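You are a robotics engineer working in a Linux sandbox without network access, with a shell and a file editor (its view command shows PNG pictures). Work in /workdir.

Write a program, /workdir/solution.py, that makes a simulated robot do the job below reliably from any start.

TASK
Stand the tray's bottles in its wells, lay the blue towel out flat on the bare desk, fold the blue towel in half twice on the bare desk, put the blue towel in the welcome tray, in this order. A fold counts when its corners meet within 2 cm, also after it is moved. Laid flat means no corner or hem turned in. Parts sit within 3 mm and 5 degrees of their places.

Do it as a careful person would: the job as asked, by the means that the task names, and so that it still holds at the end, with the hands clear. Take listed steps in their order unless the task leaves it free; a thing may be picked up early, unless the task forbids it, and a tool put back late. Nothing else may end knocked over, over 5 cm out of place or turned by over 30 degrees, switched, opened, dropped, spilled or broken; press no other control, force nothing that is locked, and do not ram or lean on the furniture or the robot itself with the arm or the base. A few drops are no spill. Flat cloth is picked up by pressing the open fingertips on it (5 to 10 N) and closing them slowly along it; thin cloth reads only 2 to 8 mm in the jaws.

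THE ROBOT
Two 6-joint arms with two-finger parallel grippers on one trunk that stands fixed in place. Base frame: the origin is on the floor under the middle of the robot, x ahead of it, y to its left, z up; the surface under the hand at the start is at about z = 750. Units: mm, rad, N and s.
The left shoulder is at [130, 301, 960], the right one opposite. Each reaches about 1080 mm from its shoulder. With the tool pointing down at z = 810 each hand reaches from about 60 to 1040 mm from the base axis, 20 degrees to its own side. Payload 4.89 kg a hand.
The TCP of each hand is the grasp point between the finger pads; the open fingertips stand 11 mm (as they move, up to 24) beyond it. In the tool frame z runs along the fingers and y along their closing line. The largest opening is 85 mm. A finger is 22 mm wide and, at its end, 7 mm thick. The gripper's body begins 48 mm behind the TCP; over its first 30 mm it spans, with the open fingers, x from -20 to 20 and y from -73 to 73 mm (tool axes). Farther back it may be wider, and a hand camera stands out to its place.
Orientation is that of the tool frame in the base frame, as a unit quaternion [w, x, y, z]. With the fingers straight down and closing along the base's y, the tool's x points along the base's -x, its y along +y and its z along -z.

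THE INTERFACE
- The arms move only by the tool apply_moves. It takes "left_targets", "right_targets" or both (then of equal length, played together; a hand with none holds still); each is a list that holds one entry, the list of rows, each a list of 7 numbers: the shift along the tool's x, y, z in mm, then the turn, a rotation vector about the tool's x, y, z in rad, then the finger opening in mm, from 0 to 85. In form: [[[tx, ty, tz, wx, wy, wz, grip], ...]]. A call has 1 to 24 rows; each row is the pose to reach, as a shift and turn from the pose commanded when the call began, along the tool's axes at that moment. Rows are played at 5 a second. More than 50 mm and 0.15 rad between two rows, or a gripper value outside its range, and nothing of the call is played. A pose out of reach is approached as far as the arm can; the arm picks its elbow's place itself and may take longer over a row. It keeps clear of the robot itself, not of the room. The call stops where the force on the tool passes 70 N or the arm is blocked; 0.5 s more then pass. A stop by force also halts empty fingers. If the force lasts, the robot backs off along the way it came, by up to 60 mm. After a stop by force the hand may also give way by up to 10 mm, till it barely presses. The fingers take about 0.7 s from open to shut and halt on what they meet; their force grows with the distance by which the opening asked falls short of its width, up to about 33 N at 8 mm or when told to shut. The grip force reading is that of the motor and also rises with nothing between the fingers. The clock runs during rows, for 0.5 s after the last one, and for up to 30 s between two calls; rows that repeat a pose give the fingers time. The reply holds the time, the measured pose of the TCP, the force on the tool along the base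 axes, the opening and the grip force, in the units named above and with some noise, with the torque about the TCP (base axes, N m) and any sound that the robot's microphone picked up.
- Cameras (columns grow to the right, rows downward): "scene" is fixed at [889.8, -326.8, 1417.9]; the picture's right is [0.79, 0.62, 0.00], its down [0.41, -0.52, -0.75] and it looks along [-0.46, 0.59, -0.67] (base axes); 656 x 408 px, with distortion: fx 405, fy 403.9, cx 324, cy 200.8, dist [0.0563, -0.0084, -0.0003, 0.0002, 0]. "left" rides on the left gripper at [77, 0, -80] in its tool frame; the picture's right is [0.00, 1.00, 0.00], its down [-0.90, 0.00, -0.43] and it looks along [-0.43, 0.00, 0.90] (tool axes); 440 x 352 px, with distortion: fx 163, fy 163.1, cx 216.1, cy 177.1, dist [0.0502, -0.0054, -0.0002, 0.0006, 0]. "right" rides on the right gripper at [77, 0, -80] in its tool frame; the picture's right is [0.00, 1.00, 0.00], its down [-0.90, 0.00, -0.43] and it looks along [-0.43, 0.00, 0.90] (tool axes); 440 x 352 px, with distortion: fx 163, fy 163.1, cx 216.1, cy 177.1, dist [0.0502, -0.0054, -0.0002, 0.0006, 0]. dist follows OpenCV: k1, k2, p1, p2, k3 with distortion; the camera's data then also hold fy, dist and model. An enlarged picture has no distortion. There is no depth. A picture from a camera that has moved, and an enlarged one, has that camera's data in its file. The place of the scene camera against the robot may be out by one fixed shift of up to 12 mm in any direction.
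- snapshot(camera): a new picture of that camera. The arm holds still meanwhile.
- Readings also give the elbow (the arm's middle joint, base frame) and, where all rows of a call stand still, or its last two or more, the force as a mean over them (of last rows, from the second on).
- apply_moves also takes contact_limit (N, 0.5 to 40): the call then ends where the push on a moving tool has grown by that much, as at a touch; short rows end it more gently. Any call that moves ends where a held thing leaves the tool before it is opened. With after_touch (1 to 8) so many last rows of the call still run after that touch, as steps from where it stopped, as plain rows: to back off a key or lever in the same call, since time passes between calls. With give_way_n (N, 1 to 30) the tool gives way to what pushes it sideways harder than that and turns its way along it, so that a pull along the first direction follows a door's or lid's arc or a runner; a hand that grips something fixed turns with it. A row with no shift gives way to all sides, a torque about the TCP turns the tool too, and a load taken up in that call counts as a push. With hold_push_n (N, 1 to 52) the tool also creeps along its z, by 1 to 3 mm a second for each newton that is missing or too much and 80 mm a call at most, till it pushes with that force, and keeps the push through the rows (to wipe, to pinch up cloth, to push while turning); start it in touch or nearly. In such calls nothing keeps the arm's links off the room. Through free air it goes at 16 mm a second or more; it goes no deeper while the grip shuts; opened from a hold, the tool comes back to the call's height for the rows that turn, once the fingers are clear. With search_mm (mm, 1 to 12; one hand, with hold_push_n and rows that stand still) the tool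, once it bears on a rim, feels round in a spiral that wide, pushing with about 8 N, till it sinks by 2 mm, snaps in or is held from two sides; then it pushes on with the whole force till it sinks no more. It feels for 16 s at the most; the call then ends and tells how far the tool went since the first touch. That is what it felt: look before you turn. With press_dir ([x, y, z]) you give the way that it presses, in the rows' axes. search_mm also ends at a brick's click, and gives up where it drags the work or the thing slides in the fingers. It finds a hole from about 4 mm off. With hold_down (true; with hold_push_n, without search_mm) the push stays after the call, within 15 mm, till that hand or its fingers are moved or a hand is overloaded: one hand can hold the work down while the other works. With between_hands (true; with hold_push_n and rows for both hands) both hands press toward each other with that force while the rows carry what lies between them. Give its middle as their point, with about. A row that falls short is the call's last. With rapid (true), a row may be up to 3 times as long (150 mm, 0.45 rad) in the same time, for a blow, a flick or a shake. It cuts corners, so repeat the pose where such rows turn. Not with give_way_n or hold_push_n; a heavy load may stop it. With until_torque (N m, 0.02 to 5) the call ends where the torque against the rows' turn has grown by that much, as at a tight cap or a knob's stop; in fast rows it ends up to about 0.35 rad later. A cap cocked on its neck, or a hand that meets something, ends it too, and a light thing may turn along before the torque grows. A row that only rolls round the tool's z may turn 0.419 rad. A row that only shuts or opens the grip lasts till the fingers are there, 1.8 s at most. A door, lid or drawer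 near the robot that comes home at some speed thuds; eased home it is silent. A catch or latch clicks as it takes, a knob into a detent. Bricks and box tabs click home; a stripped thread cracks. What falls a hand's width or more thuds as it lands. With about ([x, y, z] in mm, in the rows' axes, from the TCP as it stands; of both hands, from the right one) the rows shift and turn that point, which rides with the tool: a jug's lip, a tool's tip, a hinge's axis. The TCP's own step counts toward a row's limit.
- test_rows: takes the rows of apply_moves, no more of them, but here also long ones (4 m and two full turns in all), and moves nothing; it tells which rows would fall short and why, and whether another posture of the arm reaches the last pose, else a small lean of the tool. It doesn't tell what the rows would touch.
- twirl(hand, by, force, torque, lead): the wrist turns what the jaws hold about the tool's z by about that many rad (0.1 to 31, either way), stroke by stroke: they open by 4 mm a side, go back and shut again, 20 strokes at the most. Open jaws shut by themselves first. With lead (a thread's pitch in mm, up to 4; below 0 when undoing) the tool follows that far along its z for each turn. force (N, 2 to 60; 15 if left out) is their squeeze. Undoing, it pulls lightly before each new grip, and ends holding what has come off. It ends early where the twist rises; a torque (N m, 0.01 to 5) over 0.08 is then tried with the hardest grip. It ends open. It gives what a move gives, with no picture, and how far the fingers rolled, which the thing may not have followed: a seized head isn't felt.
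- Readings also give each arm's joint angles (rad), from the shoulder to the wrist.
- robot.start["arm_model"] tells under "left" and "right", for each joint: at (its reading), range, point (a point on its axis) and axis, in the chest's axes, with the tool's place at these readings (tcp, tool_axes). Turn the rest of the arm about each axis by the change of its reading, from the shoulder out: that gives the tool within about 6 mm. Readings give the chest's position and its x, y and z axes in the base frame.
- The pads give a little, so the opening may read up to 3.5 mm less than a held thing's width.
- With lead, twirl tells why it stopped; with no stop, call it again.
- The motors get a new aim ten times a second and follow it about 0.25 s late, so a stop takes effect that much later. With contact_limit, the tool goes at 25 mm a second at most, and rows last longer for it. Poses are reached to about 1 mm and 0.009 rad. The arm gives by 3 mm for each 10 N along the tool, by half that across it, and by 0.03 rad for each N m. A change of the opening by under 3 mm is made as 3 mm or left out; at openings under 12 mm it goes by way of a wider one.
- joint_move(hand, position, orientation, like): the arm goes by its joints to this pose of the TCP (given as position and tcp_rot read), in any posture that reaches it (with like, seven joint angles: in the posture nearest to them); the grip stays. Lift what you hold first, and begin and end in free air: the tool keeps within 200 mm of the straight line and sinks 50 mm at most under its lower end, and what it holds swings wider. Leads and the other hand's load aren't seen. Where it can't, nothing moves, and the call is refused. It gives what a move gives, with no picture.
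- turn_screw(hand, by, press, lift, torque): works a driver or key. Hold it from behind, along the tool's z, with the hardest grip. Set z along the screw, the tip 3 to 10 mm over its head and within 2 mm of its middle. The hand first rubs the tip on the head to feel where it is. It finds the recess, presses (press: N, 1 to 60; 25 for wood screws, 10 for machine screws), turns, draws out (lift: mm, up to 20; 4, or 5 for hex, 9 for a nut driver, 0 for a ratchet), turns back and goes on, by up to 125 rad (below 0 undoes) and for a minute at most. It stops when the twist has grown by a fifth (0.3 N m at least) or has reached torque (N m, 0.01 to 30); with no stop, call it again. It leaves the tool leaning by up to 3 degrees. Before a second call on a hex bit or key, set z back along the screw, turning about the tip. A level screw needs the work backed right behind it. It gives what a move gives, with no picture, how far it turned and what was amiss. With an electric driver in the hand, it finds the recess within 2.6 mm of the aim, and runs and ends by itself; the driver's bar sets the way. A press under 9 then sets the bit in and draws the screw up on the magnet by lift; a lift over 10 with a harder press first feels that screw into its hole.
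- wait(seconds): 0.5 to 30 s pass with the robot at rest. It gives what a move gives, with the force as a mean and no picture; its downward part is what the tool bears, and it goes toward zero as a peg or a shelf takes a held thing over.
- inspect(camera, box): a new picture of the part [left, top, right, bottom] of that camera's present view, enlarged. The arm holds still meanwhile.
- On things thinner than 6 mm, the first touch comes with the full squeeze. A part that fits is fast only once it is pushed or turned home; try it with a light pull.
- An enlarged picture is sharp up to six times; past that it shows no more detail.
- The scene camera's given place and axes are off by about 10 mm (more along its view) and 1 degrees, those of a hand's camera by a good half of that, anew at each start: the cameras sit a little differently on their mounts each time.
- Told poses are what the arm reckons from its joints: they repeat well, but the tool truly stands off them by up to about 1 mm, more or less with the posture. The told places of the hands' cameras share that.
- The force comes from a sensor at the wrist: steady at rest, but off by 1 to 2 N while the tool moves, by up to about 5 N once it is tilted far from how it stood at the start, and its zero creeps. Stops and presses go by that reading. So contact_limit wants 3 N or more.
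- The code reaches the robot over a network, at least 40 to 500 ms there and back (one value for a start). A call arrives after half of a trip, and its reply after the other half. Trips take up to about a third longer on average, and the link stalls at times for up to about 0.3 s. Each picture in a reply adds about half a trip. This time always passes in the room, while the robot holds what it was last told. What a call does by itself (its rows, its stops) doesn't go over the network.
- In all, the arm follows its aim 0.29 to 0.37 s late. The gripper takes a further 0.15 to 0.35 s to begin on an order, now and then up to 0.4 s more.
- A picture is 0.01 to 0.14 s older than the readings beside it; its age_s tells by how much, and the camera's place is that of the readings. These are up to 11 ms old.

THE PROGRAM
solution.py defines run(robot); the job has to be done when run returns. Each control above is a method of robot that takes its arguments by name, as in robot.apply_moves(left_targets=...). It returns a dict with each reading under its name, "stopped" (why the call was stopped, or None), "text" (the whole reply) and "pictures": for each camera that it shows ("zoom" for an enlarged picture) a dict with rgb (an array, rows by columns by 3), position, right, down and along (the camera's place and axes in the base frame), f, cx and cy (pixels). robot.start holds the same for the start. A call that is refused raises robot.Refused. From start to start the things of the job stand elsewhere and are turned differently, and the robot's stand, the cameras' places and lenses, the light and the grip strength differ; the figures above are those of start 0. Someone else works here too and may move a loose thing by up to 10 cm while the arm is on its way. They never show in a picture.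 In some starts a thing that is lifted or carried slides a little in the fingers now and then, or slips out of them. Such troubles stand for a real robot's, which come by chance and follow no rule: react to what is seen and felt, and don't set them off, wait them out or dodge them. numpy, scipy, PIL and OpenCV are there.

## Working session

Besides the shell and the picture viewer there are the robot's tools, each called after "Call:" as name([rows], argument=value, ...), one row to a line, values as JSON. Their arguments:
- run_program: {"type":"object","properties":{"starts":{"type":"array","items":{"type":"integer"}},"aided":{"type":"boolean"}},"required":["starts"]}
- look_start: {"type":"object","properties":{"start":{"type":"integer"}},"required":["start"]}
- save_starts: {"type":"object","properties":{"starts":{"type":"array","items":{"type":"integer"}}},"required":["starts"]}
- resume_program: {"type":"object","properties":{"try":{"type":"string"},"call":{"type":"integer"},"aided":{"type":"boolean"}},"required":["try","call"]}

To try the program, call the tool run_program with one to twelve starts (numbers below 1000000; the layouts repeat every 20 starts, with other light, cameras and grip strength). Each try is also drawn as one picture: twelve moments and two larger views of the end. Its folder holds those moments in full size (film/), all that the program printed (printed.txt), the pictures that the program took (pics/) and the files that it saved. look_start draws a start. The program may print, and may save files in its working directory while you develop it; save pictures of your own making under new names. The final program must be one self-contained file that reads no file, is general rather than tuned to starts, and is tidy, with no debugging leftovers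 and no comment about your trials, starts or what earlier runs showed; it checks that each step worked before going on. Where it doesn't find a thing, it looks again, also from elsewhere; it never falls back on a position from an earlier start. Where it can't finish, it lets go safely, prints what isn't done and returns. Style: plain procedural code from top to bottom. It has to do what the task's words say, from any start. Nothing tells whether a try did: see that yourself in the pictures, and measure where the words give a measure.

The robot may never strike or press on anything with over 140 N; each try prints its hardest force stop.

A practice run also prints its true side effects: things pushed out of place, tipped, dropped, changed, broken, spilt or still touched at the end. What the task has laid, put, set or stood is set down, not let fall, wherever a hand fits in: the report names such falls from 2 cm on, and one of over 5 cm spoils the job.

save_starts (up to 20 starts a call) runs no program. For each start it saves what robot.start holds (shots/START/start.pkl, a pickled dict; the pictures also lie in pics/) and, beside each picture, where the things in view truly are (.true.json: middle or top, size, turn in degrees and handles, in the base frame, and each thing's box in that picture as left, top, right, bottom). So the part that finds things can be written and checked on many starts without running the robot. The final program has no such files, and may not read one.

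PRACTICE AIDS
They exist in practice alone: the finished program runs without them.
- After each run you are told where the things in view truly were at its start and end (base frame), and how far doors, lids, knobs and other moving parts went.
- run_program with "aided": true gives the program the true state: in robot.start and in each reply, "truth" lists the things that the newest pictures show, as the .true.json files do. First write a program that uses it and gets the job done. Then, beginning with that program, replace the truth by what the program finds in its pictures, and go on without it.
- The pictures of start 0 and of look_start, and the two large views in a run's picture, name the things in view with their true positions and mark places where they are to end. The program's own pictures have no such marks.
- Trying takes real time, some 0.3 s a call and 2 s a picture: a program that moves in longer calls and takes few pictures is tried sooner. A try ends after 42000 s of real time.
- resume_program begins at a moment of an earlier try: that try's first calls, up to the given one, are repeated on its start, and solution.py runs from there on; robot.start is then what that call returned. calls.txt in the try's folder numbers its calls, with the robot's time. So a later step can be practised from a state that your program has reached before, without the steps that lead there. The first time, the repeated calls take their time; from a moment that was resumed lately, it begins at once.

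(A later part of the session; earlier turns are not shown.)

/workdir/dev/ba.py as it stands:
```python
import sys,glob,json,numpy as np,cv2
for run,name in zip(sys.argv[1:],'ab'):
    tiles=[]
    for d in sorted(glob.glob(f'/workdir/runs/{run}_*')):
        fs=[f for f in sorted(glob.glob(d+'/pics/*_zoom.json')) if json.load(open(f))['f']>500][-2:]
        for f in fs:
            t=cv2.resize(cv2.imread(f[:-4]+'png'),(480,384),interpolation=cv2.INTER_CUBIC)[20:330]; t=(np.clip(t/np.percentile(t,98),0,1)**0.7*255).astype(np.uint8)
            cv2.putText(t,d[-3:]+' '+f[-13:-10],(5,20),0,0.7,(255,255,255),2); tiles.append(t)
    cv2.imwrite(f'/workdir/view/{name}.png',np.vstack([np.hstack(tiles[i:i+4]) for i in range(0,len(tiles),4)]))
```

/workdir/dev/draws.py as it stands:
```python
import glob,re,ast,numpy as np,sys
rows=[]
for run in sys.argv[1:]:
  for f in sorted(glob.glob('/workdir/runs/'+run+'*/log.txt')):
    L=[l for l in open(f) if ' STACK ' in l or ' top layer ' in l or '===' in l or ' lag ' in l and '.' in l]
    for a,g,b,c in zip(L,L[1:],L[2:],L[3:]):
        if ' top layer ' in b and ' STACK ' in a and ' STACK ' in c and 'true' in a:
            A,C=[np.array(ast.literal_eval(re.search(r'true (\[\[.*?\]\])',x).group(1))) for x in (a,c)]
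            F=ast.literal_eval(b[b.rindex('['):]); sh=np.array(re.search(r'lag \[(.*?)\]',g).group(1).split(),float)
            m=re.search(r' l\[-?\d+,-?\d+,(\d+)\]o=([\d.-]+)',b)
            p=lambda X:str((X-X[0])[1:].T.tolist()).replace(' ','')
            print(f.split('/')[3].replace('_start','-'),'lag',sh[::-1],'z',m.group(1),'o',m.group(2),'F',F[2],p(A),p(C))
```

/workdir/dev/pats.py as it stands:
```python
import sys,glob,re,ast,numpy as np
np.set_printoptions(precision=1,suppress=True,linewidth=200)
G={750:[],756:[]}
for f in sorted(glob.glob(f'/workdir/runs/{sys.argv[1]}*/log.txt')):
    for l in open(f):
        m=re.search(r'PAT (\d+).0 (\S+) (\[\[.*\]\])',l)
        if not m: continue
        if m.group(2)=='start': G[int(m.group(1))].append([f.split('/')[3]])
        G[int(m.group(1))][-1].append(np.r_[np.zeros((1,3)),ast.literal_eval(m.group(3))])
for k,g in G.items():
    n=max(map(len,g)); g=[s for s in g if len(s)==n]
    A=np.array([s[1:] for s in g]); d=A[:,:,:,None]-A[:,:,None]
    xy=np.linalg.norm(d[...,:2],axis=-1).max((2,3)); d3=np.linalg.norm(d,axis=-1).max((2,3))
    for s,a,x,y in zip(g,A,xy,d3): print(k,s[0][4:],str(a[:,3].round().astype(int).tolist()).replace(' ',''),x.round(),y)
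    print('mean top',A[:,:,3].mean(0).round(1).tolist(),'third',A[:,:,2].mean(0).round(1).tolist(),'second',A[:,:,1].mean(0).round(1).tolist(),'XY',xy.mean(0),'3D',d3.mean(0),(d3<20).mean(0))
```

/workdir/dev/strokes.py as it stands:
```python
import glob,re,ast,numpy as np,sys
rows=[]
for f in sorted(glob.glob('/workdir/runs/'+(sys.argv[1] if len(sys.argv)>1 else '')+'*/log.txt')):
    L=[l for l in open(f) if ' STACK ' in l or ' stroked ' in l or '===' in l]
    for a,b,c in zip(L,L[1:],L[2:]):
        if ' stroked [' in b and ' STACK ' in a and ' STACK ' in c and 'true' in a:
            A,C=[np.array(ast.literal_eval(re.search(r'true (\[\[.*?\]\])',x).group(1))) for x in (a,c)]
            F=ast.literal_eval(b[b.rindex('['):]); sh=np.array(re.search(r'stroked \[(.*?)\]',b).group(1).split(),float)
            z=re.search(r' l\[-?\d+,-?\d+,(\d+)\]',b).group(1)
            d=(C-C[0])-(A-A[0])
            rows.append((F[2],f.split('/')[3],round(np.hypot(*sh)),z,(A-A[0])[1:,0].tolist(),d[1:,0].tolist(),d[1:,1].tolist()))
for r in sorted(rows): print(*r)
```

Call:
run_program(starts=[642,645,647,649,640,643,644,650,652,655,657,658], aided=true)

```text
start 642: the program ran to its end; ended at 572 s after 243 calls; force stops 0; side effects: none; picture: runs/106_start642/film.png
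truly, at the start (base frame, mm): welcome tray middle [623.0, 103.0, 764.0], turned -93.0 degrees; mouthwash bottle middle [609.0, 209.0, 798.0], turned -93.0 degrees; mouthwash bottle middle [650.0, 135.0, 798.0], turned -93.0 degrees; mouthwash bottle middle [606.0, 65.0, 798.0], turned -93.0 degrees; blue towel middle [659.0, 470.0, 771.0], its own corners [[663.0, 517.0, 753.0], [739.0, 413.0, 753.0], [665.0, 345.0, 756.0], [552.0, 554.0, 753.0]], 30% lying open; bare desk top [715.0, 294.0, 750.0], turned -90.0 degrees; welcome tray top [625.0, 136.0, 756.0], turned -93.0 degrees
truly, at the end (base frame, mm): welcome tray middle [623.0, 103.0, 764.0], turned -93.0 degrees; mouthwash bottle middle [553.0, -25.0, 798.0], turned -98.0 degrees; mouthwash bottle middle [616.0, -28.0, 798.0], turned -97.0 degrees; mouthwash bottle middle [680.0, -32.0, 798.0], turned -96.0 degrees; blue towel middle [628.0, 147.0, 768.0], its own corners [[697.0, 239.0, 759.0], [706.0, 233.0, 775.0], [699.0, 244.0, 773.0], [703.0, 238.0, 764.0]], 26% lying open; bare desk top [715.0, 294.0, 750.0], turned -90.0 degrees; welcome tray top [625.0, 136.0, 756.0], turned -93.0 degrees; white box middle [913.0, 50.0, 825.0], turned -93.0 degrees
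Done.

start 645: the program ran to its end; ended at 484 s after 242 calls; force stops 0; side effects: none; picture: runs/106_start645/film.png
truly, at the start (base frame, mm): welcome tray middle [583.0, 102.0, 764.0], turned -92.0 degrees; mouthwash bottle middle [566.0, 208.0, 798.0], turned -92.0 degrees; mouthwash bottle middle [609.0, 134.0, 798.0], turned -92.0 degrees; mouthwash bottle middle [567.0, 64.0, 798.0], turned -92.0 degrees; blue towel middle [609.0, 477.0, 771.0], its own corners [[613.0, 524.0, 753.0], [680.0, 412.0, 753.0], [613.0, 358.0, 755.0], [502.0, 563.0, 753.0]], 29% lying open; bare desk top [665.0, 294.0, 750.0], turned -90.0 degrees; welcome tray top [584.0, 135.0, 756.0], turned -92.0 degrees
truly, at the end (base frame, mm): welcome tray middle [583.0, 102.0, 764.0], turned -92.0 degrees; mouthwash bottle middle [515.0, -27.0, 798.0], turned -96.0 degrees; mouthwash bottle middle [579.0, -29.0, 798.0], turned -96.0 degrees; mouthwash bottle middle [644.0, -32.0, 798.0], turned -94.0 degrees; blue towel middle [587.0, 147.0, 769.0], its own corners [[652.0, 242.0, 759.0], [657.0, 244.0, 778.0], [659.0, 236.0, 770.0], [657.0, 238.0, 762.0]], 26% lying open; bare desk top [665.0, 294.0, 750.0], turned -90.0 degrees; welcome tray top [584.0, 135.0, 756.0], turned -92.0 degrees; white box middle [863.0, 50.0, 825.0], turned -93.0 degrees
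Done.

start 647: the program ran to its end; ended at 692 s after 317 calls; force stops 0; side effects: none; picture: runs/106_start647/film.png
truly, at the start (base frame, mm): welcome tray middle [584.0, 155.0, 764.0], turned -91.0 degrees; mouthwash bottle middle [565.0, 260.0, 798.0], turned -91.0 degrees; mouthwash bottle middle [609.0, 187.0, 798.0], turned -91.0 degrees; mouthwash bottle middle [568.0, 116.0, 798.0], turned -91.0 degrees; blue towel middle [653.0, 527.0, 771.0], its own corners [[661.0, 571.0, 753.0], [729.0, 460.0, 753.0], [662.0, 410.0, 755.0], [546.0, 605.0, 753.0]], 30% lying open; bare desk top [665.0, 344.0, 750.0], turned -90.0 degrees; welcome tray top [584.0, 188.0, 756.0], turned -91.0 degrees
truly, at the end (base frame, mm): welcome tray middle [584.0, 155.0, 764.0], turned -91.0 degrees; mouthwash bottle middle [518.0, 24.0, 798.0], turned -91.0 degrees; mouthwash bottle middle [582.0, 23.0, 798.0], turned -92.0 degrees; mouthwash bottle middle [646.0, 22.0, 798.0], turned -136.0 degrees; blue towel middle [582.0, 200.0, 768.0], its own corners [[649.0, 297.0, 765.0], [651.0, 299.0, 771.0], [644.0, 299.0, 778.0], [642.0, 295.0, 759.0]], 26% lying open; bare desk top [665.0, 344.0, 750.0], turned -90.0 degrees; welcome tray top [584.0, 188.0, 756.0], turned -91.0 degrees; white box middle [863.0, 100.0, 825.0], turned -93.0 degrees
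Setback: stopped in row 1 (left hand): the held thing left the tool; the commanded pose is now the measured one
Done.

start 649: the program ran to its end; ended at 1062 s after 395 calls; force stops 0; side effects: none; picture: runs/106_start649/film.png
truly, at the start (base frame, mm): welcome tray middle [634.0, 104.0, 764.0], turned -85.0 degrees; mouthwash bottle middle [605.0, 207.0, 798.0], turned -85.0 degrees; mouthwash bottle middle [656.0, 140.0, 798.0], turned -85.0 degrees; mouthwash bottle middle [623.0, 64.0, 798.0], turned -85.0 degrees; blue towel middle [661.0, 470.0, 770.0], its own corners [[664.0, 518.0, 753.0], [737.0, 417.0, 754.0], [690.0, 352.0, 753.0], [551.0, 549.0, 754.0]], 31% lying open; bare desk top [715.0, 294.0, 750.0], turned -90.0 degrees; welcome tray top [631.0, 137.0, 756.0], turned -85.0 degrees
truly, at the end (base frame, mm): welcome tray middle [634.0, 104.0, 764.0], turned -85.0 degrees; mouthwash bottle middle [583.0, -33.0, 798.0], turned -78.0 degrees; mouthwash bottle middle [647.0, -27.0, 798.0], turned -78.0 degrees; mouthwash bottle middle [709.0, -21.0, 798.0], turned -93.0 degrees; blue towel middle [663.0, 504.0, 753.0], its own corners [[807.0, 703.0, 754.0], [805.0, 304.0, 753.0], [510.0, 311.0, 753.0], [517.0, 688.0, 766.0]], 98% lying open; bare desk top [715.0, 294.0, 750.0], turned -90.0 degrees; welcome tray top [631.0, 137.0, 756.0], turned -85.0 degrees
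Setback: stopped in row 9 (left hand): the held thing left the tool; the commanded pose is now the measured one
Setback: the towel does not lie flat
Setback: the towel does not lie flat
Setback: the towel does not lie flat
Setback: the towel does not lie flat
Not done: lay the towel out flat, fold the towel twice, put the towel in the tray

start 640: the program ran to its end; ended at 499 s after 242 calls; force stops 0; side effects: none; picture: runs/106_start640/film.png
truly, at the start (base frame, mm): welcome tray middle [592.0, 103.0, 764.0], turned -86.0 degrees; mouthwash bottle middle [565.0, 206.0, 798.0], turned -86.0 degrees; mouthwash bottle middle [615.0, 138.0, 798.0], turned -86.0 degrees; mouthwash bottle middle [580.0, 63.0, 798.0], turned -86.0 degrees; blue towel middle [641.0, 472.0, 771.0], its own corners [[656.0, 516.0, 753.0], [717.0, 399.0, 753.0], [638.0, 362.0, 753.0], [549.0, 562.0, 753.0]], 29% lying open; bare desk top [665.0, 294.0, 750.0], turned -90.0 degrees; welcome tray top [590.0, 136.0, 756.0], turned -86.0 degrees
truly, at the end (base frame, mm): welcome tray middle [592.0, 103.0, 764.0], turned -86.0 degrees; mouthwash bottle middle [539.0, -33.0, 798.0], turned -81.0 degrees; mouthwash bottle middle [601.0, -28.0, 798.0], turned -81.0 degrees; mouthwash bottle middle [666.0, -23.0, 798.0], turned -94.0 degrees; blue towel middle [594.0, 147.0, 769.0], its own corners [[655.0, 245.0, 759.0], [655.0, 248.0, 779.0], [658.0, 245.0, 770.0], [659.0, 245.0, 765.0]], 25% lying open; bare desk top [665.0, 294.0, 750.0], turned -90.0 degrees; welcome tray top [590.0, 136.0, 756.0], turned -86.0 degrees; white box middle [863.0, 50.0, 825.0], turned -93.0 degrees
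Done.

start 643: the program ran to its end; ended at 521 s after 237 calls; force stops 0; side effects: none; picture: runs/106_start643/film.png
truly, at the start (base frame, mm): welcome tray middle [647.0, 2.0, 764.0], turned -94.0 degrees; mouthwash bottle middle [633.0, 108.0, 798.0], turned -94.0 degrees; mouthwash bottle middle [673.0, 34.0, 798.0], turned -94.0 degrees; mouthwash bottle middle [629.0, -36.0, 798.0], turned -94.0 degrees; blue towel middle [664.0, 366.0, 770.0], its own corners [[672.0, 411.0, 753.0], [738.0, 304.0, 753.0], [665.0, 242.0, 761.0], [562.0, 442.0, 753.0]], 30% lying open; bare desk top [715.0, 194.0, 750.0], turned -90.0 degrees; welcome tray top [649.0, 35.0, 756.0], turned -94.0 degrees
truly, at the end (base frame, mm): welcome tray middle [646.0, 2.0, 764.0], turned -94.0 degrees; mouthwash bottle middle [574.0, -126.0, 798.0], turned -99.0 degrees; mouthwash bottle middle [638.0, -130.0, 798.0], turned -87.0 degrees; mouthwash bottle middle [701.0, -134.0, 798.0], turned -100.0 degrees; blue towel middle [648.0, 47.0, 769.0], its own corners [[715.0, 141.0, 759.0], [719.0, 143.0, 776.0], [722.0, 130.0, 770.0], [722.0, 141.0, 764.0]], 25% lying open; bare desk top [715.0, 194.0, 750.0], turned -90.0 degrees; welcome tray top [648.0, 35.0, 756.0], turned -94.0 degrees; white box middle [912.0, -50.0, 825.0], turned -93.0 degrees
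Done.

start 644: the program ran to its end; ended at 534 s after 259 calls; force stops 0; side effects: none; picture: runs/106_start644/film.png
truly, at the start (base frame, mm): welcome tray middle [575.0, 53.0, 764.0], turned -89.0 degrees; mouthwash bottle middle [552.0, 158.0, 798.0], turned -89.0 degrees; mouthwash bottle middle [599.0, 87.0, 798.0], turned -89.0 degrees; mouthwash bottle middle [561.0, 14.0, 798.0], turned -89.0 degrees; blue towel middle [635.0, 427.0, 771.0], its own corners [[638.0, 474.0, 753.0], [706.0, 362.0, 753.0], [641.0, 311.0, 754.0], [526.0, 510.0, 753.0]], 28% lying open; bare desk top [665.0, 244.0, 750.0], turned -90.0 degrees; welcome tray top [574.0, 86.0, 756.0], turned -89.0 degrees; white box middle [862.0, 0.0, 825.0], turned -93.0 degrees
truly, at the end (base frame, mm): welcome tray middle [575.0, 53.0, 764.0], turned -89.0 degrees; mouthwash bottle middle [514.0, -81.0, 798.0], turned -80.0 degrees; mouthwash bottle middle [579.0, -79.0, 798.0], turned -87.0 degrees; mouthwash bottle middle [642.0, -77.0, 798.0], turned -98.0 degrees; blue towel middle [576.0, 99.0, 769.0], its own corners [[639.0, 196.0, 759.0], [642.0, 196.0, 778.0], [645.0, 192.0, 770.0], [645.0, 190.0, 760.0]], 26% lying open; bare desk top [665.0, 244.0, 750.0], turned -90.0 degrees; welcome tray top [574.0, 86.0, 756.0], turned -89.0 degrees; white box middle [862.0, 0.0, 825.0], turned -93.0 degrees
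Done.

start 650: the program ran to its end; ended at 490 s after 238 calls; force stops 0; side effects: none; picture: runs/106_start650/film.png
truly, at the start (base frame, mm): welcome tray middle [641.0, 37.0, 764.0], turned -94.0 degrees; mouthwash bottle middle [628.0, 143.0, 798.0], turned -94.0 degrees; mouthwash bottle middle [668.0, 68.0, 798.0], turned -94.0 degrees; mouthwash bottle middle [623.0, -1.0, 798.0], turned -94.0 degrees; blue towel middle [680.0, 340.0, 770.0], its own corners [[684.0, 387.0, 753.0], [760.0, 283.0, 753.0], [686.0, 214.0, 756.0], [574.0, 422.0, 753.0]], 30% lying open; bare desk top [715.0, 144.0, 750.0], turned -90.0 degrees; welcome tray top [643.0, 70.0, 756.0], turned -94.0 degrees
truly, at the end (base frame, mm): welcome tray middle [641.0, 37.0, 764.0], turned -94.0 degrees; mouthwash bottle middle [568.0, -91.0, 798.0], turned -100.0 degrees; mouthwash bottle middle [631.0, -94.0, 798.0], turned -87.0 degrees; mouthwash bottle middle [695.0, -99.0, 798.0], turned -99.0 degrees; blue towel middle [639.0, 80.0, 768.0], its own corners [[706.0, 174.0, 759.0], [711.0, 169.0, 776.0], [702.0, 179.0, 771.0], [713.0, 174.0, 766.0]], 25% lying open; bare desk top [715.0, 144.0, 750.0], turned -90.0 degrees; welcome tray top [643.0, 70.0, 756.0], turned -94.0 degrees; white box middle [912.0, -100.0, 825.0], turned -93.0 degrees
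Done.

start 652: the program ran to its end; ended at 580 s after 255 calls; force stops 0; side effects: none; picture: runs/106_start652/film.png
truly, at the start (base frame, mm): welcome tray middle [568.0, 104.0, 764.0], turned -91.0 degrees; mouthwash bottle middle [549.0, 209.0, 798.0], turned -91.0 degrees; mouthwash bottle middle [593.0, 137.0, 798.0], turned -91.0 degrees; mouthwash bottle middle [552.0, 65.0, 798.0], turned -91.0 degrees; blue towel middle [591.0, 472.0, 771.0], its own corners [[595.0, 518.0, 753.0], [672.0, 414.0, 753.0], [604.0, 350.0, 756.0], [484.0, 551.0, 753.0]], 29% lying open; bare desk top [665.0, 294.0, 750.0], turned -90.0 degrees; welcome tray top [568.0, 137.0, 756.0], turned -91.0 degrees; white box middle [863.0, 50.0, 825.0], turned -93.0 degrees
truly, at the end (base frame, mm): welcome tray middle [568.0, 104.0, 764.0], turned -91.0 degrees; mouthwash bottle middle [501.0, -27.0, 798.0], turned -94.0 degrees; mouthwash bottle middle [565.0, -28.0, 798.0], turned -92.0 degrees; mouthwash bottle middle [629.0, -29.0, 798.0], turned -102.0 degrees; blue towel middle [573.0, 145.0, 768.0], its own corners [[638.0, 236.0, 759.0], [660.0, 227.0, 777.0], [659.0, 233.0, 769.0], [645.0, 237.0, 764.0]], 27% lying open; bare desk top [665.0, 294.0, 750.0], turned -90.0 degrees; welcome tray top [568.0, 137.0, 756.0], turned -91.0 degrees; white box middle [863.0, 50.0, 825.0], turned -93.0 degrees
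Done.

start 655: the program ran to its end; ended at 468 s after 237 calls; force stops 0; side effects: none; picture: runs/106_start655/film.png
truly, at the start (base frame, mm): welcome tray middle [552.0, 70.0, 764.0], turned -93.0 degrees; mouthwash bottle middle [537.0, 175.0, 798.0], turned -93.0 degrees; mouthwash bottle middle [579.0, 101.0, 798.0], turned -93.0 degrees; mouthwash bottle middle [536.0, 31.0, 798.0], turned -93.0 degrees; blue towel middle [599.0, 384.0, 770.0], its own corners [[608.0, 431.0, 753.0], [671.0, 322.0, 754.0], [608.0, 260.0, 757.0], [505.0, 478.0, 753.0]], 31% lying open; bare desk top [615.0, 194.0, 750.0], turned -90.0 degrees; welcome tray top [554.0, 103.0, 756.0], turned -93.0 degrees
truly, at the end (base frame, mm): welcome tray middle [552.0, 70.0, 764.0], turned -93.0 degrees; mouthwash bottle middle [483.0, -59.0, 798.0], turned -96.0 degrees; mouthwash bottle middle [546.0, -62.0, 798.0], turned -85.0 degrees; mouthwash bottle middle [610.0, -65.0, 798.0], turned -96.0 degrees; blue towel middle [557.0, 112.0, 768.0], its own corners [[628.0, 201.0, 759.0], [633.0, 198.0, 778.0], [625.0, 206.0, 772.0], [636.0, 202.0, 765.0]], 26% lying open; bare desk top [615.0, 194.0, 750.0], turned -90.0 degrees; welcome tray top [554.0, 102.0, 756.0], turned -93.0 degrees; white box middle [812.0, -50.0, 825.0], turned -93.0 degrees
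Done.

start 657: the program ran to its end; ended at 1258 s after 474 calls; force stops 0; side effects: none; picture: runs/106_start657/film.png
truly, at the start (base frame, mm): welcome tray middle [580.0, 159.0, 764.0], turned 94.0 degrees; mouthwash bottle middle [607.0, 55.0, 798.0], turned 94.0 degrees; mouthwash bottle middle [557.0, 124.0, 798.0], turned 94.0 degrees; mouthwash bottle middle [592.0, 199.0, 798.0], turned 94.0 degrees; blue towel middle [618.0, 460.0, 771.0], its own corners [[625.0, 508.0, 753.0], [696.0, 398.0, 753.0], [622.0, 340.0, 755.0], [516.0, 547.0, 753.0]], 29% lying open; bare desk top [665.0, 294.0, 750.0], turned -90.0 degrees; welcome tray top [582.0, 126.0, 756.0], turned 94.0 degrees; white box middle [863.0, 50.0, 825.0], turned -93.0 degrees
truly, at the end (base frame, mm): welcome tray middle [580.0, 159.0, 764.0], turned 94.0 degrees; mouthwash bottle middle [507.0, 285.0, 798.0], turned 101.0 degrees; mouthwash bottle middle [571.0, 291.0, 798.0], turned 102.0 degrees; mouthwash bottle middle [635.0, 294.0, 798.0], turned 84.0 degrees; blue towel middle [580.0, 143.0, 773.0], its own corners [[646.0, 232.0, 759.0], [638.0, 241.0, 780.0], [643.0, 238.0, 770.0], [644.0, 238.0, 764.0]], 23% lying open; bare desk top [665.0, 294.0, 750.0], turned -90.0 degrees; welcome tray top [582.0, 126.0, 756.0], turned 94.0 degrees; white box middle [863.0, 50.0, 825.0], turned -93.0 degrees
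Setback: the corners of the first fold do not meet
Done.

start 658: the program ran to its end; ended at 883 s after 382 calls; force stops 0; side effects: none; picture: runs/106_start658/film.png
truly, at the start (base frame, mm): welcome tray middle [558.0, -6.0, 764.0], turned 93.0 degrees; mouthwash bottle middle [583.0, -110.0, 798.0], turned 93.0 degrees; mouthwash bottle middle [534.0, -40.0, 798.0], turned 93.0 degrees; mouthwash bottle middle [571.0, 34.0, 798.0], turned 93.0 degrees; blue towel middle [585.0, 377.0, 771.0], its own corners [[588.0, 424.0, 753.0], [656.0, 312.0, 753.0], [591.0, 261.0, 754.0], [476.0, 460.0, 753.0]], 28% lying open; bare desk top [615.0, 194.0, 750.0], turned -90.0 degrees; welcome tray top [559.0, -39.0, 756.0], turned 93.0 degrees; white box middle [812.0, -50.0, 825.0], turned -93.0 degrees
truly, at the end (base frame, mm): welcome tray middle [558.0, -6.0, 764.0], turned 93.0 degrees; mouthwash bottle middle [487.0, 123.0, 798.0], turned 98.0 degrees; mouthwash bottle middle [551.0, 126.0, 798.0], turned 104.0 degrees; mouthwash bottle middle [615.0, 130.0, 798.0], turned 85.0 degrees; blue towel middle [563.0, -20.0, 769.0], its own corners [[622.0, 81.0, 759.0], [628.0, 78.0, 779.0], [631.0, 73.0, 770.0], [626.0, 85.0, 766.0]], 25% lying open; bare desk top [615.0, 194.0, 750.0], turned -90.0 degrees; welcome tray top [559.0, -39.0, 756.0], turned 93.0 degrees; white box middle [812.0, -50.0, 825.0], turned -93.0 degrees
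Setback: the corners of the first fold do not meet
Done.
```

```bash
cd /workdir && cp dev/solution_105.py solution.py; python3 dev/draws.py 106; python3 dev/pats.py 106 | cut -c1-420; python3 dev/strokes.py 106; python3 dev/ba.py 106; grep -E "lag \[|STACK|===|top layer|stroked" runs/106_start652/log.txt | tail -22 | cut -c1-200
```

```text
106-640 lag [25.  0.] z 792 o 3.1 F 2.3 [[-2,-2,-18],[-4,-2,5]] [[-1,0,2],[-5,-3,3]]
106-640 lag [13. -7.] z 799 o 4.4 F 1.1 [[0,0,-14],[-4,-4,-5]] [[0,1,3],[-4,-3,3]]
106-642 lag [24.  4.] z 793 o 3.1 F 2.6 [[-2,-4,-21],[-5,-2,2]] [[-5,-4,-4],[-7,-3,-2]]
106-642 lag [16. -2.] z 799 o 4.5 F 0.8 [[-1,-6,-16],[-6,-2,-3]] [[-2,6,-5],[-7,0,-3]]
106-643 lag [23.  1.] z 792 o 4.4 F 2.8 [[-1,-5,-20],[-5,-7,1]] [[-2,-6,-4],[-5,-7,-4]]
106-643 lag [21. -8.] z 799 o 4.4 F 0.5 [[0,-10,-22],[-6,-5,-8]] [[0,-12,1],[-5,-5,-1]]
106-644 lag [18.  0.] z 793 o 3.6 F 3.2 [[-2,-2,-17],[-7,-5,0]] [[-1,-2,-3],[-8,-6,-3]]
106-644 lag [14. -8.] z 799 o 3.1 F 1.7 [[-1,-1,-17],[-6,-5,-8]] [[-3,-4,0],[-7,-7,-1]]
106-645 lag [22. -1.] z 793 o 4.4 F 2.2 [[-3,-5,-21],[-6,-8,-3]] [[-5,-6,-5],[-6,-8,-3]]
106-645 lag [18. -8.] z 799 o 3.6 F 2.2 [[-1,-5,-18],[-5,-6,-8]] [[0,-6,2],[-4,-6,0]]
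106-647 lag [18. -7.] z 791 o 8.2 F 2.2 [[5,15,-4],[-7,-5,-8]] [[4,14,5],[-8,-7,-5]]
106-647 lag [ 13. -11.] z 799 o 3.7 F 3.0 [[0,4,-12],[-6,-7,-11]] [[1,3,2],[-7,-7,1]]
106-650 lag [21.  3.] z 793 o 3.2 F 2.1 [[0,-5,-17],[-6,-8,3]] [[1,-5,0],[-7,-9,-4]]
106-650 lag [20. -7.] z 799 o 5.3 F 0.9 [[0,-9,-20],[-5,-6,-9]] [[0,5,-4],[-7,7,0]]
106-652 lag [17.  0.] z 793 o 4.1 F 3.1 [[0,0,-15],[-5,-6,-1]] [[-1,-1,0],[-6,-6,-1]]
106-652 lag [11. -6.] z 798 o 4.1 F 1.7 [[1,1,-13],[-6,-7,-7]] [[1,1,1],[-5,-7,-1]]
106-652 lag [-2. 16.] z 798 o 6.5 F 2.8 [[1,1,1],[-5,-7,-1]] [[1,-2,-6],[-5,-16,-14]]
106-655 lag [22.  2.] z 792 o 3.2 F 1.4 [[-2,-7,-20],[-7,-7,2]] [[-1,-7,-2],[-7,-7,-3]]
106-655 lag [16. -4.] z 799 o 5.6 F 1.5 [[0,-7,-14],[-6,-5,-5]] [[1,5,-3],[-6,7,0]]
106-657 lag [23. -2.] z 792 o 4.4 F 2.8 [[-4,1,-21],[-9,-4,-1]] [[-4,2,4],[-9,-5,-2]]
106-657 lag [ 20. -14.] z 799 o 4.1 F 2.3 [[5,6,-16],[1,2,-6]] [[6,5,7],[1,3,8]]
106-658 lag [24. -2.] z 792 o 4.7 F 2.9 [[-2,-3,-20],[-7,-11,-2]] [[-2,-3,-4],[-8,-12,-4]]
106-658 lag [ 31. -14.] z 799 o 3.1 F 2.3 [[3,-9,-29],[-2,-6,-9]] [[3,-10,-3],[-3,-6,0]]
750 start640 [[2,3,21],[1,0,21],[1,-1,20]] [9. 6. 4.] [21.3 21.  20. ]
750 start642 [[-4,-2,21],[-5,-3,19],[-4,-5,18]] [8. 9. 9.] [21.5 19.9 19.1]
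750 start643 [[-4,-4,22],[-4,-9,20],[-5,-13,18]] [ 9. 10. 14.] [22.7 22.3 22.6]
750 start644 [[-3,-3,20],[-3,-6,18],[-4,-8,19]] [8. 8. 9.] [20.4 19.2 21. ]
750 start645 [[-5,-3,20],[-5,-6,19],[-5,-9,19]] [10.  9. 10.] [20.8 20.6 21.6]
750 start647 [[5,-5,22],[6,-7,19],[7,-11,19]] [16. 16. 17.] [23.1 21.1 23. ]
750 start650 [[0,-4,20],[-1,-6,21],[-1,-11,19]] [10. 11. 11.] [20.4 21.9 22. ]
750 start652 [[0,-1,23],[0,-4,20],[1,-6,20]] [6. 7. 8.] [23.  20.4 20.9]
750 start655 [[-2,-3,21],[-2,-5,20],[-3,-9,19]] [10.  9. 11.] [21.3 20.7 21.3]
750 start657 [[4,-2,22],[3,-4,21],[2,-6,20]] [10. 10. 10.] [22.4 21.6 21.1]
750 start658 [[-4,-4,23],[-3,-7,20],[-4,-12,20]] [12. 12. 13.] [23.7 21.4 23.7]
mean top [[-1.1, -2.5, 21.4], [-1.4, -5.1, 19.8], [-1.4, -8.2, 19.2]] third [[-1.6, -6.6, 11.5], [-1.3, -6.9, 11.4], [-0.8, -8.1, 11.2]] second [[-1.5, -6.8, 5.1], [-2.2, -6.4, 4.7], [-1.9, -6.6, 4.5]] XY [ 9.8  9.8 10.6] 3D [21.9 20.9 21.5] [0.  0.2 0.1]
756 start640 [[2,3,21],[3,1,20],[3,0,20]] [7. 6. 5.] [21.3 20.3 20.2]
756 start642 [[-5,-2,19],[-6,-5,18],[-6,-9,16]] [11. 13. 13.] [19.8 19.6 19.3]
756 start643 [[1,-1,16],[2,-2,17],[2,-4,17]] [14. 14. 13.] [17.  17.2 17.6]
756 start644 [[0,-1,19],[1,-3,19],[0,-3,19]] [8. 8. 8.] [19.  19.6 19.2]
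756 start645 [[2,0,20],[2,-1,21],[2,-5,19]] [10.  9.  9.] [20.1 21.1 19.7]
756 start647 [[2,1,20],[3,0,18],[4,-2,19]] [ 8.  9. 10.] [20.1 18.2 19.5]
756 start650 [[-4,0,20],[-4,-3,18],[-5,-5,17]] [15. 13. 14.] [20.4 18.7 18.4]
756 start652 [[-6,-14,21],[-6,-21,19],[-7,-23,18]] [16. 22. 24.] [26.2 28.7 29.8]
756 start655 [[-3,0,22],[-3,-1,19],[-3,-5,19]] [14. 13. 12.] [22.2 19.3 19.9]
756 start657 [[8,8,22],[10,7,21],[10,7,21]] [11. 12. 12.] [24.8 24.2 24.2]
756 start658 [[-3,0,22],[-3,-2,20],[-4,-6,20]] [13. 12. 13.] [22.2 20.3 21.1]
mean top [[-0.5, -0.6, 20.2], [-0.2, -2.7, 19.1], [-0.3, -5.0, 18.6]] third [[-0.9, -3.1, 11.6], [-0.7, -4.0, 11.5], [-0.6, -4.9, 11.5]] second [[0.6, -4.9, 6.0], [0.5, -5.0, 5.4], [0.3, -5.4, 5.1]] XY [11.6 11.8 12.1] 3D [21.2 20.7 20.8] [0.3 0.5 0.6]
315 lag [4]
328 === second_fold 144
333 lag [4]
342 STACK [5, -1] true [[4, 5], [-393, 6], [3, -1], [-393, 2]] z [3, 3, 8, 10] XY 397 3D 397
370 === even_out_on_desk 158
378 STACK [-13, 5] true [[4, 5], [4, 0], [4, -1], [-11, 4]] z [3, 9, 16, 28] XY 16 3D 29
378 lag [ 0. 17.] [0. 0.]
395 top layer l[165,375,793]o=4.1 r[-38,-870,1057]o=85.2 [0.2, 1.7, 3.1]
414 STACK [4, 4] true [[5, 4], [4, -2], [4, -2], [5, 3]] z [3, 9, 15, 26] XY 6 3D 23
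414 lag [-1. -0.] [0. 0.]
428 === stand_bottles 188
437 === put_in_tray 191
469 === stand_bottles 206
478 === even_out_in_tray 209
490 STACK [-7, -2] true [[4, 5], [5, -1], [5, -2], [-9, -2]] z [3, 9, 15, 22] XY 14 3D 24
490 lag [-6. 11.] [0. 0.]
507 top layer l[171,-69,798]o=4.1 r[-43,-868,1060]o=85.2 [-0.4, 1.4, 1.7]
526 STACK [5, 21] true [[5, 5], [6, 0], [6, -2], [6, 4]] z [3, 9, 15, 25] XY 7 3D 22
526 lag [16. -2.] [0. 0.]
542 top layer l[151,-57,798]o=6.5 r[-43,-868,1060]o=85.2 [-0.1, 1.9, 2.8]
561 STACK [2, 1] true [[8, 15], [9, 10], [6, -1], [2, 1]] z [3, 9, 14, 24] XY 16 3D 26
561 lag [-3.  2.] [0. 0.]
```

View /workdir/view/a.png

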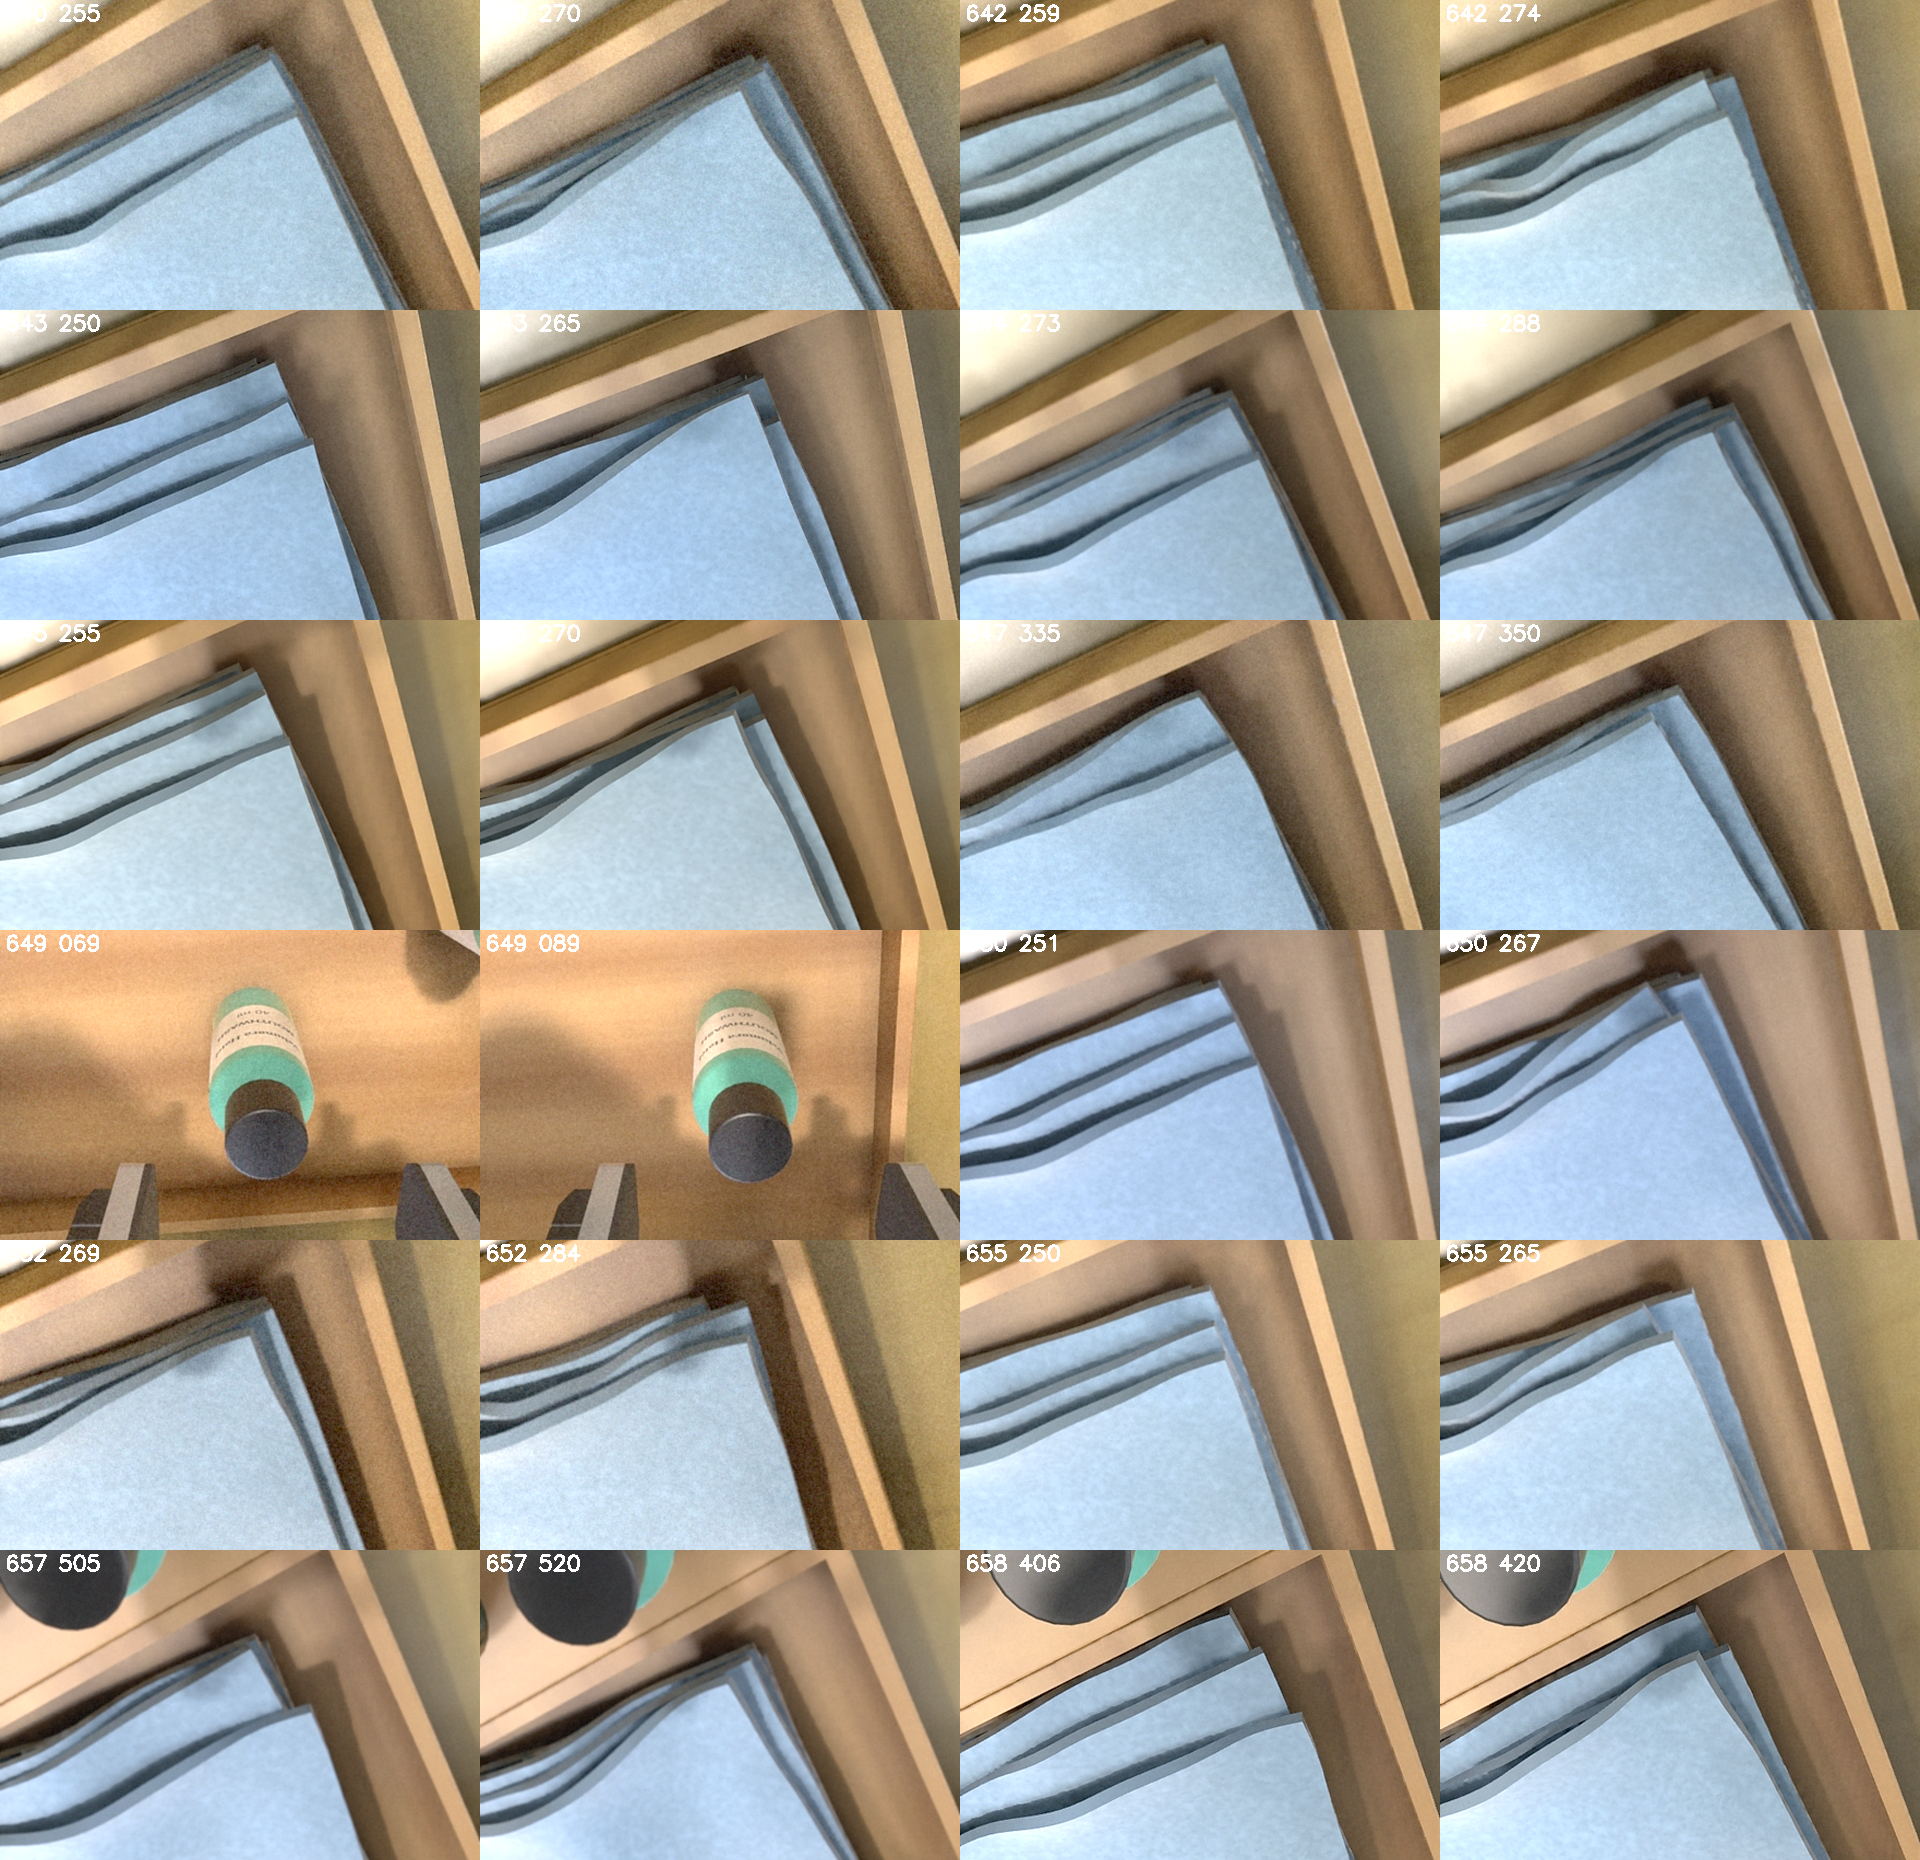

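```bash
cd /workdir && ls src dev | head -80 && wc -l src/*.py solution.py && cmp solution.py dev/solution_105.py && echo same
```

```text
dev:
b.sh
ba.py
base.py
bot.py
bot6.py
capev.py
capstat.py
creep.py
curl.py
cv.py
cvev.py
desks.py
desks2.py
draws.py
ds.pkl
e1.py
e2.py
e3.py
e4.py
e5.py
e6.py
ends.py
ends_097.txt
ends_104.txt
ends_105.txt
ev.py
ev2.py
f.sh
f1.py
f1cv.py
final.sh
firstlag.py
folds.py
fp.py
gap.py
hem.py
hooks.py
kin.py
kv.py
l.sh
last.sh
lastn.sh
lastpics.py
lay.py
lg.sh
lib.py
lint.py
mk.sh
mkds.py
montage.py
mp.py
notch.py
over.py
over2.py
pat.py
pats.py
pk.py
pk2.py
q.sh
r_all.py
r_b2.py
r_bottles.py
r_common.py
r_e2e.py
r_f2.py
r_f3.py
r_flat.py
r_g.py
r_grip.py
r_j.py
r_k.py
r_knot.py
r_knot2.py
r_knot3.py
r_mid.py
r_p.py
r_pat.py
r_q.py
r_seat.py
   258 src/a_core.py
   133 src/b_see.py
   108 src/c_tray.py
   204 src/d_bottles.py
   259 src/e_cloth.py
   189 src/f_flat.py
   314 src/g_fold.py
    35 src/h_run.py
  1453 solution.py
  2953 total
same
```

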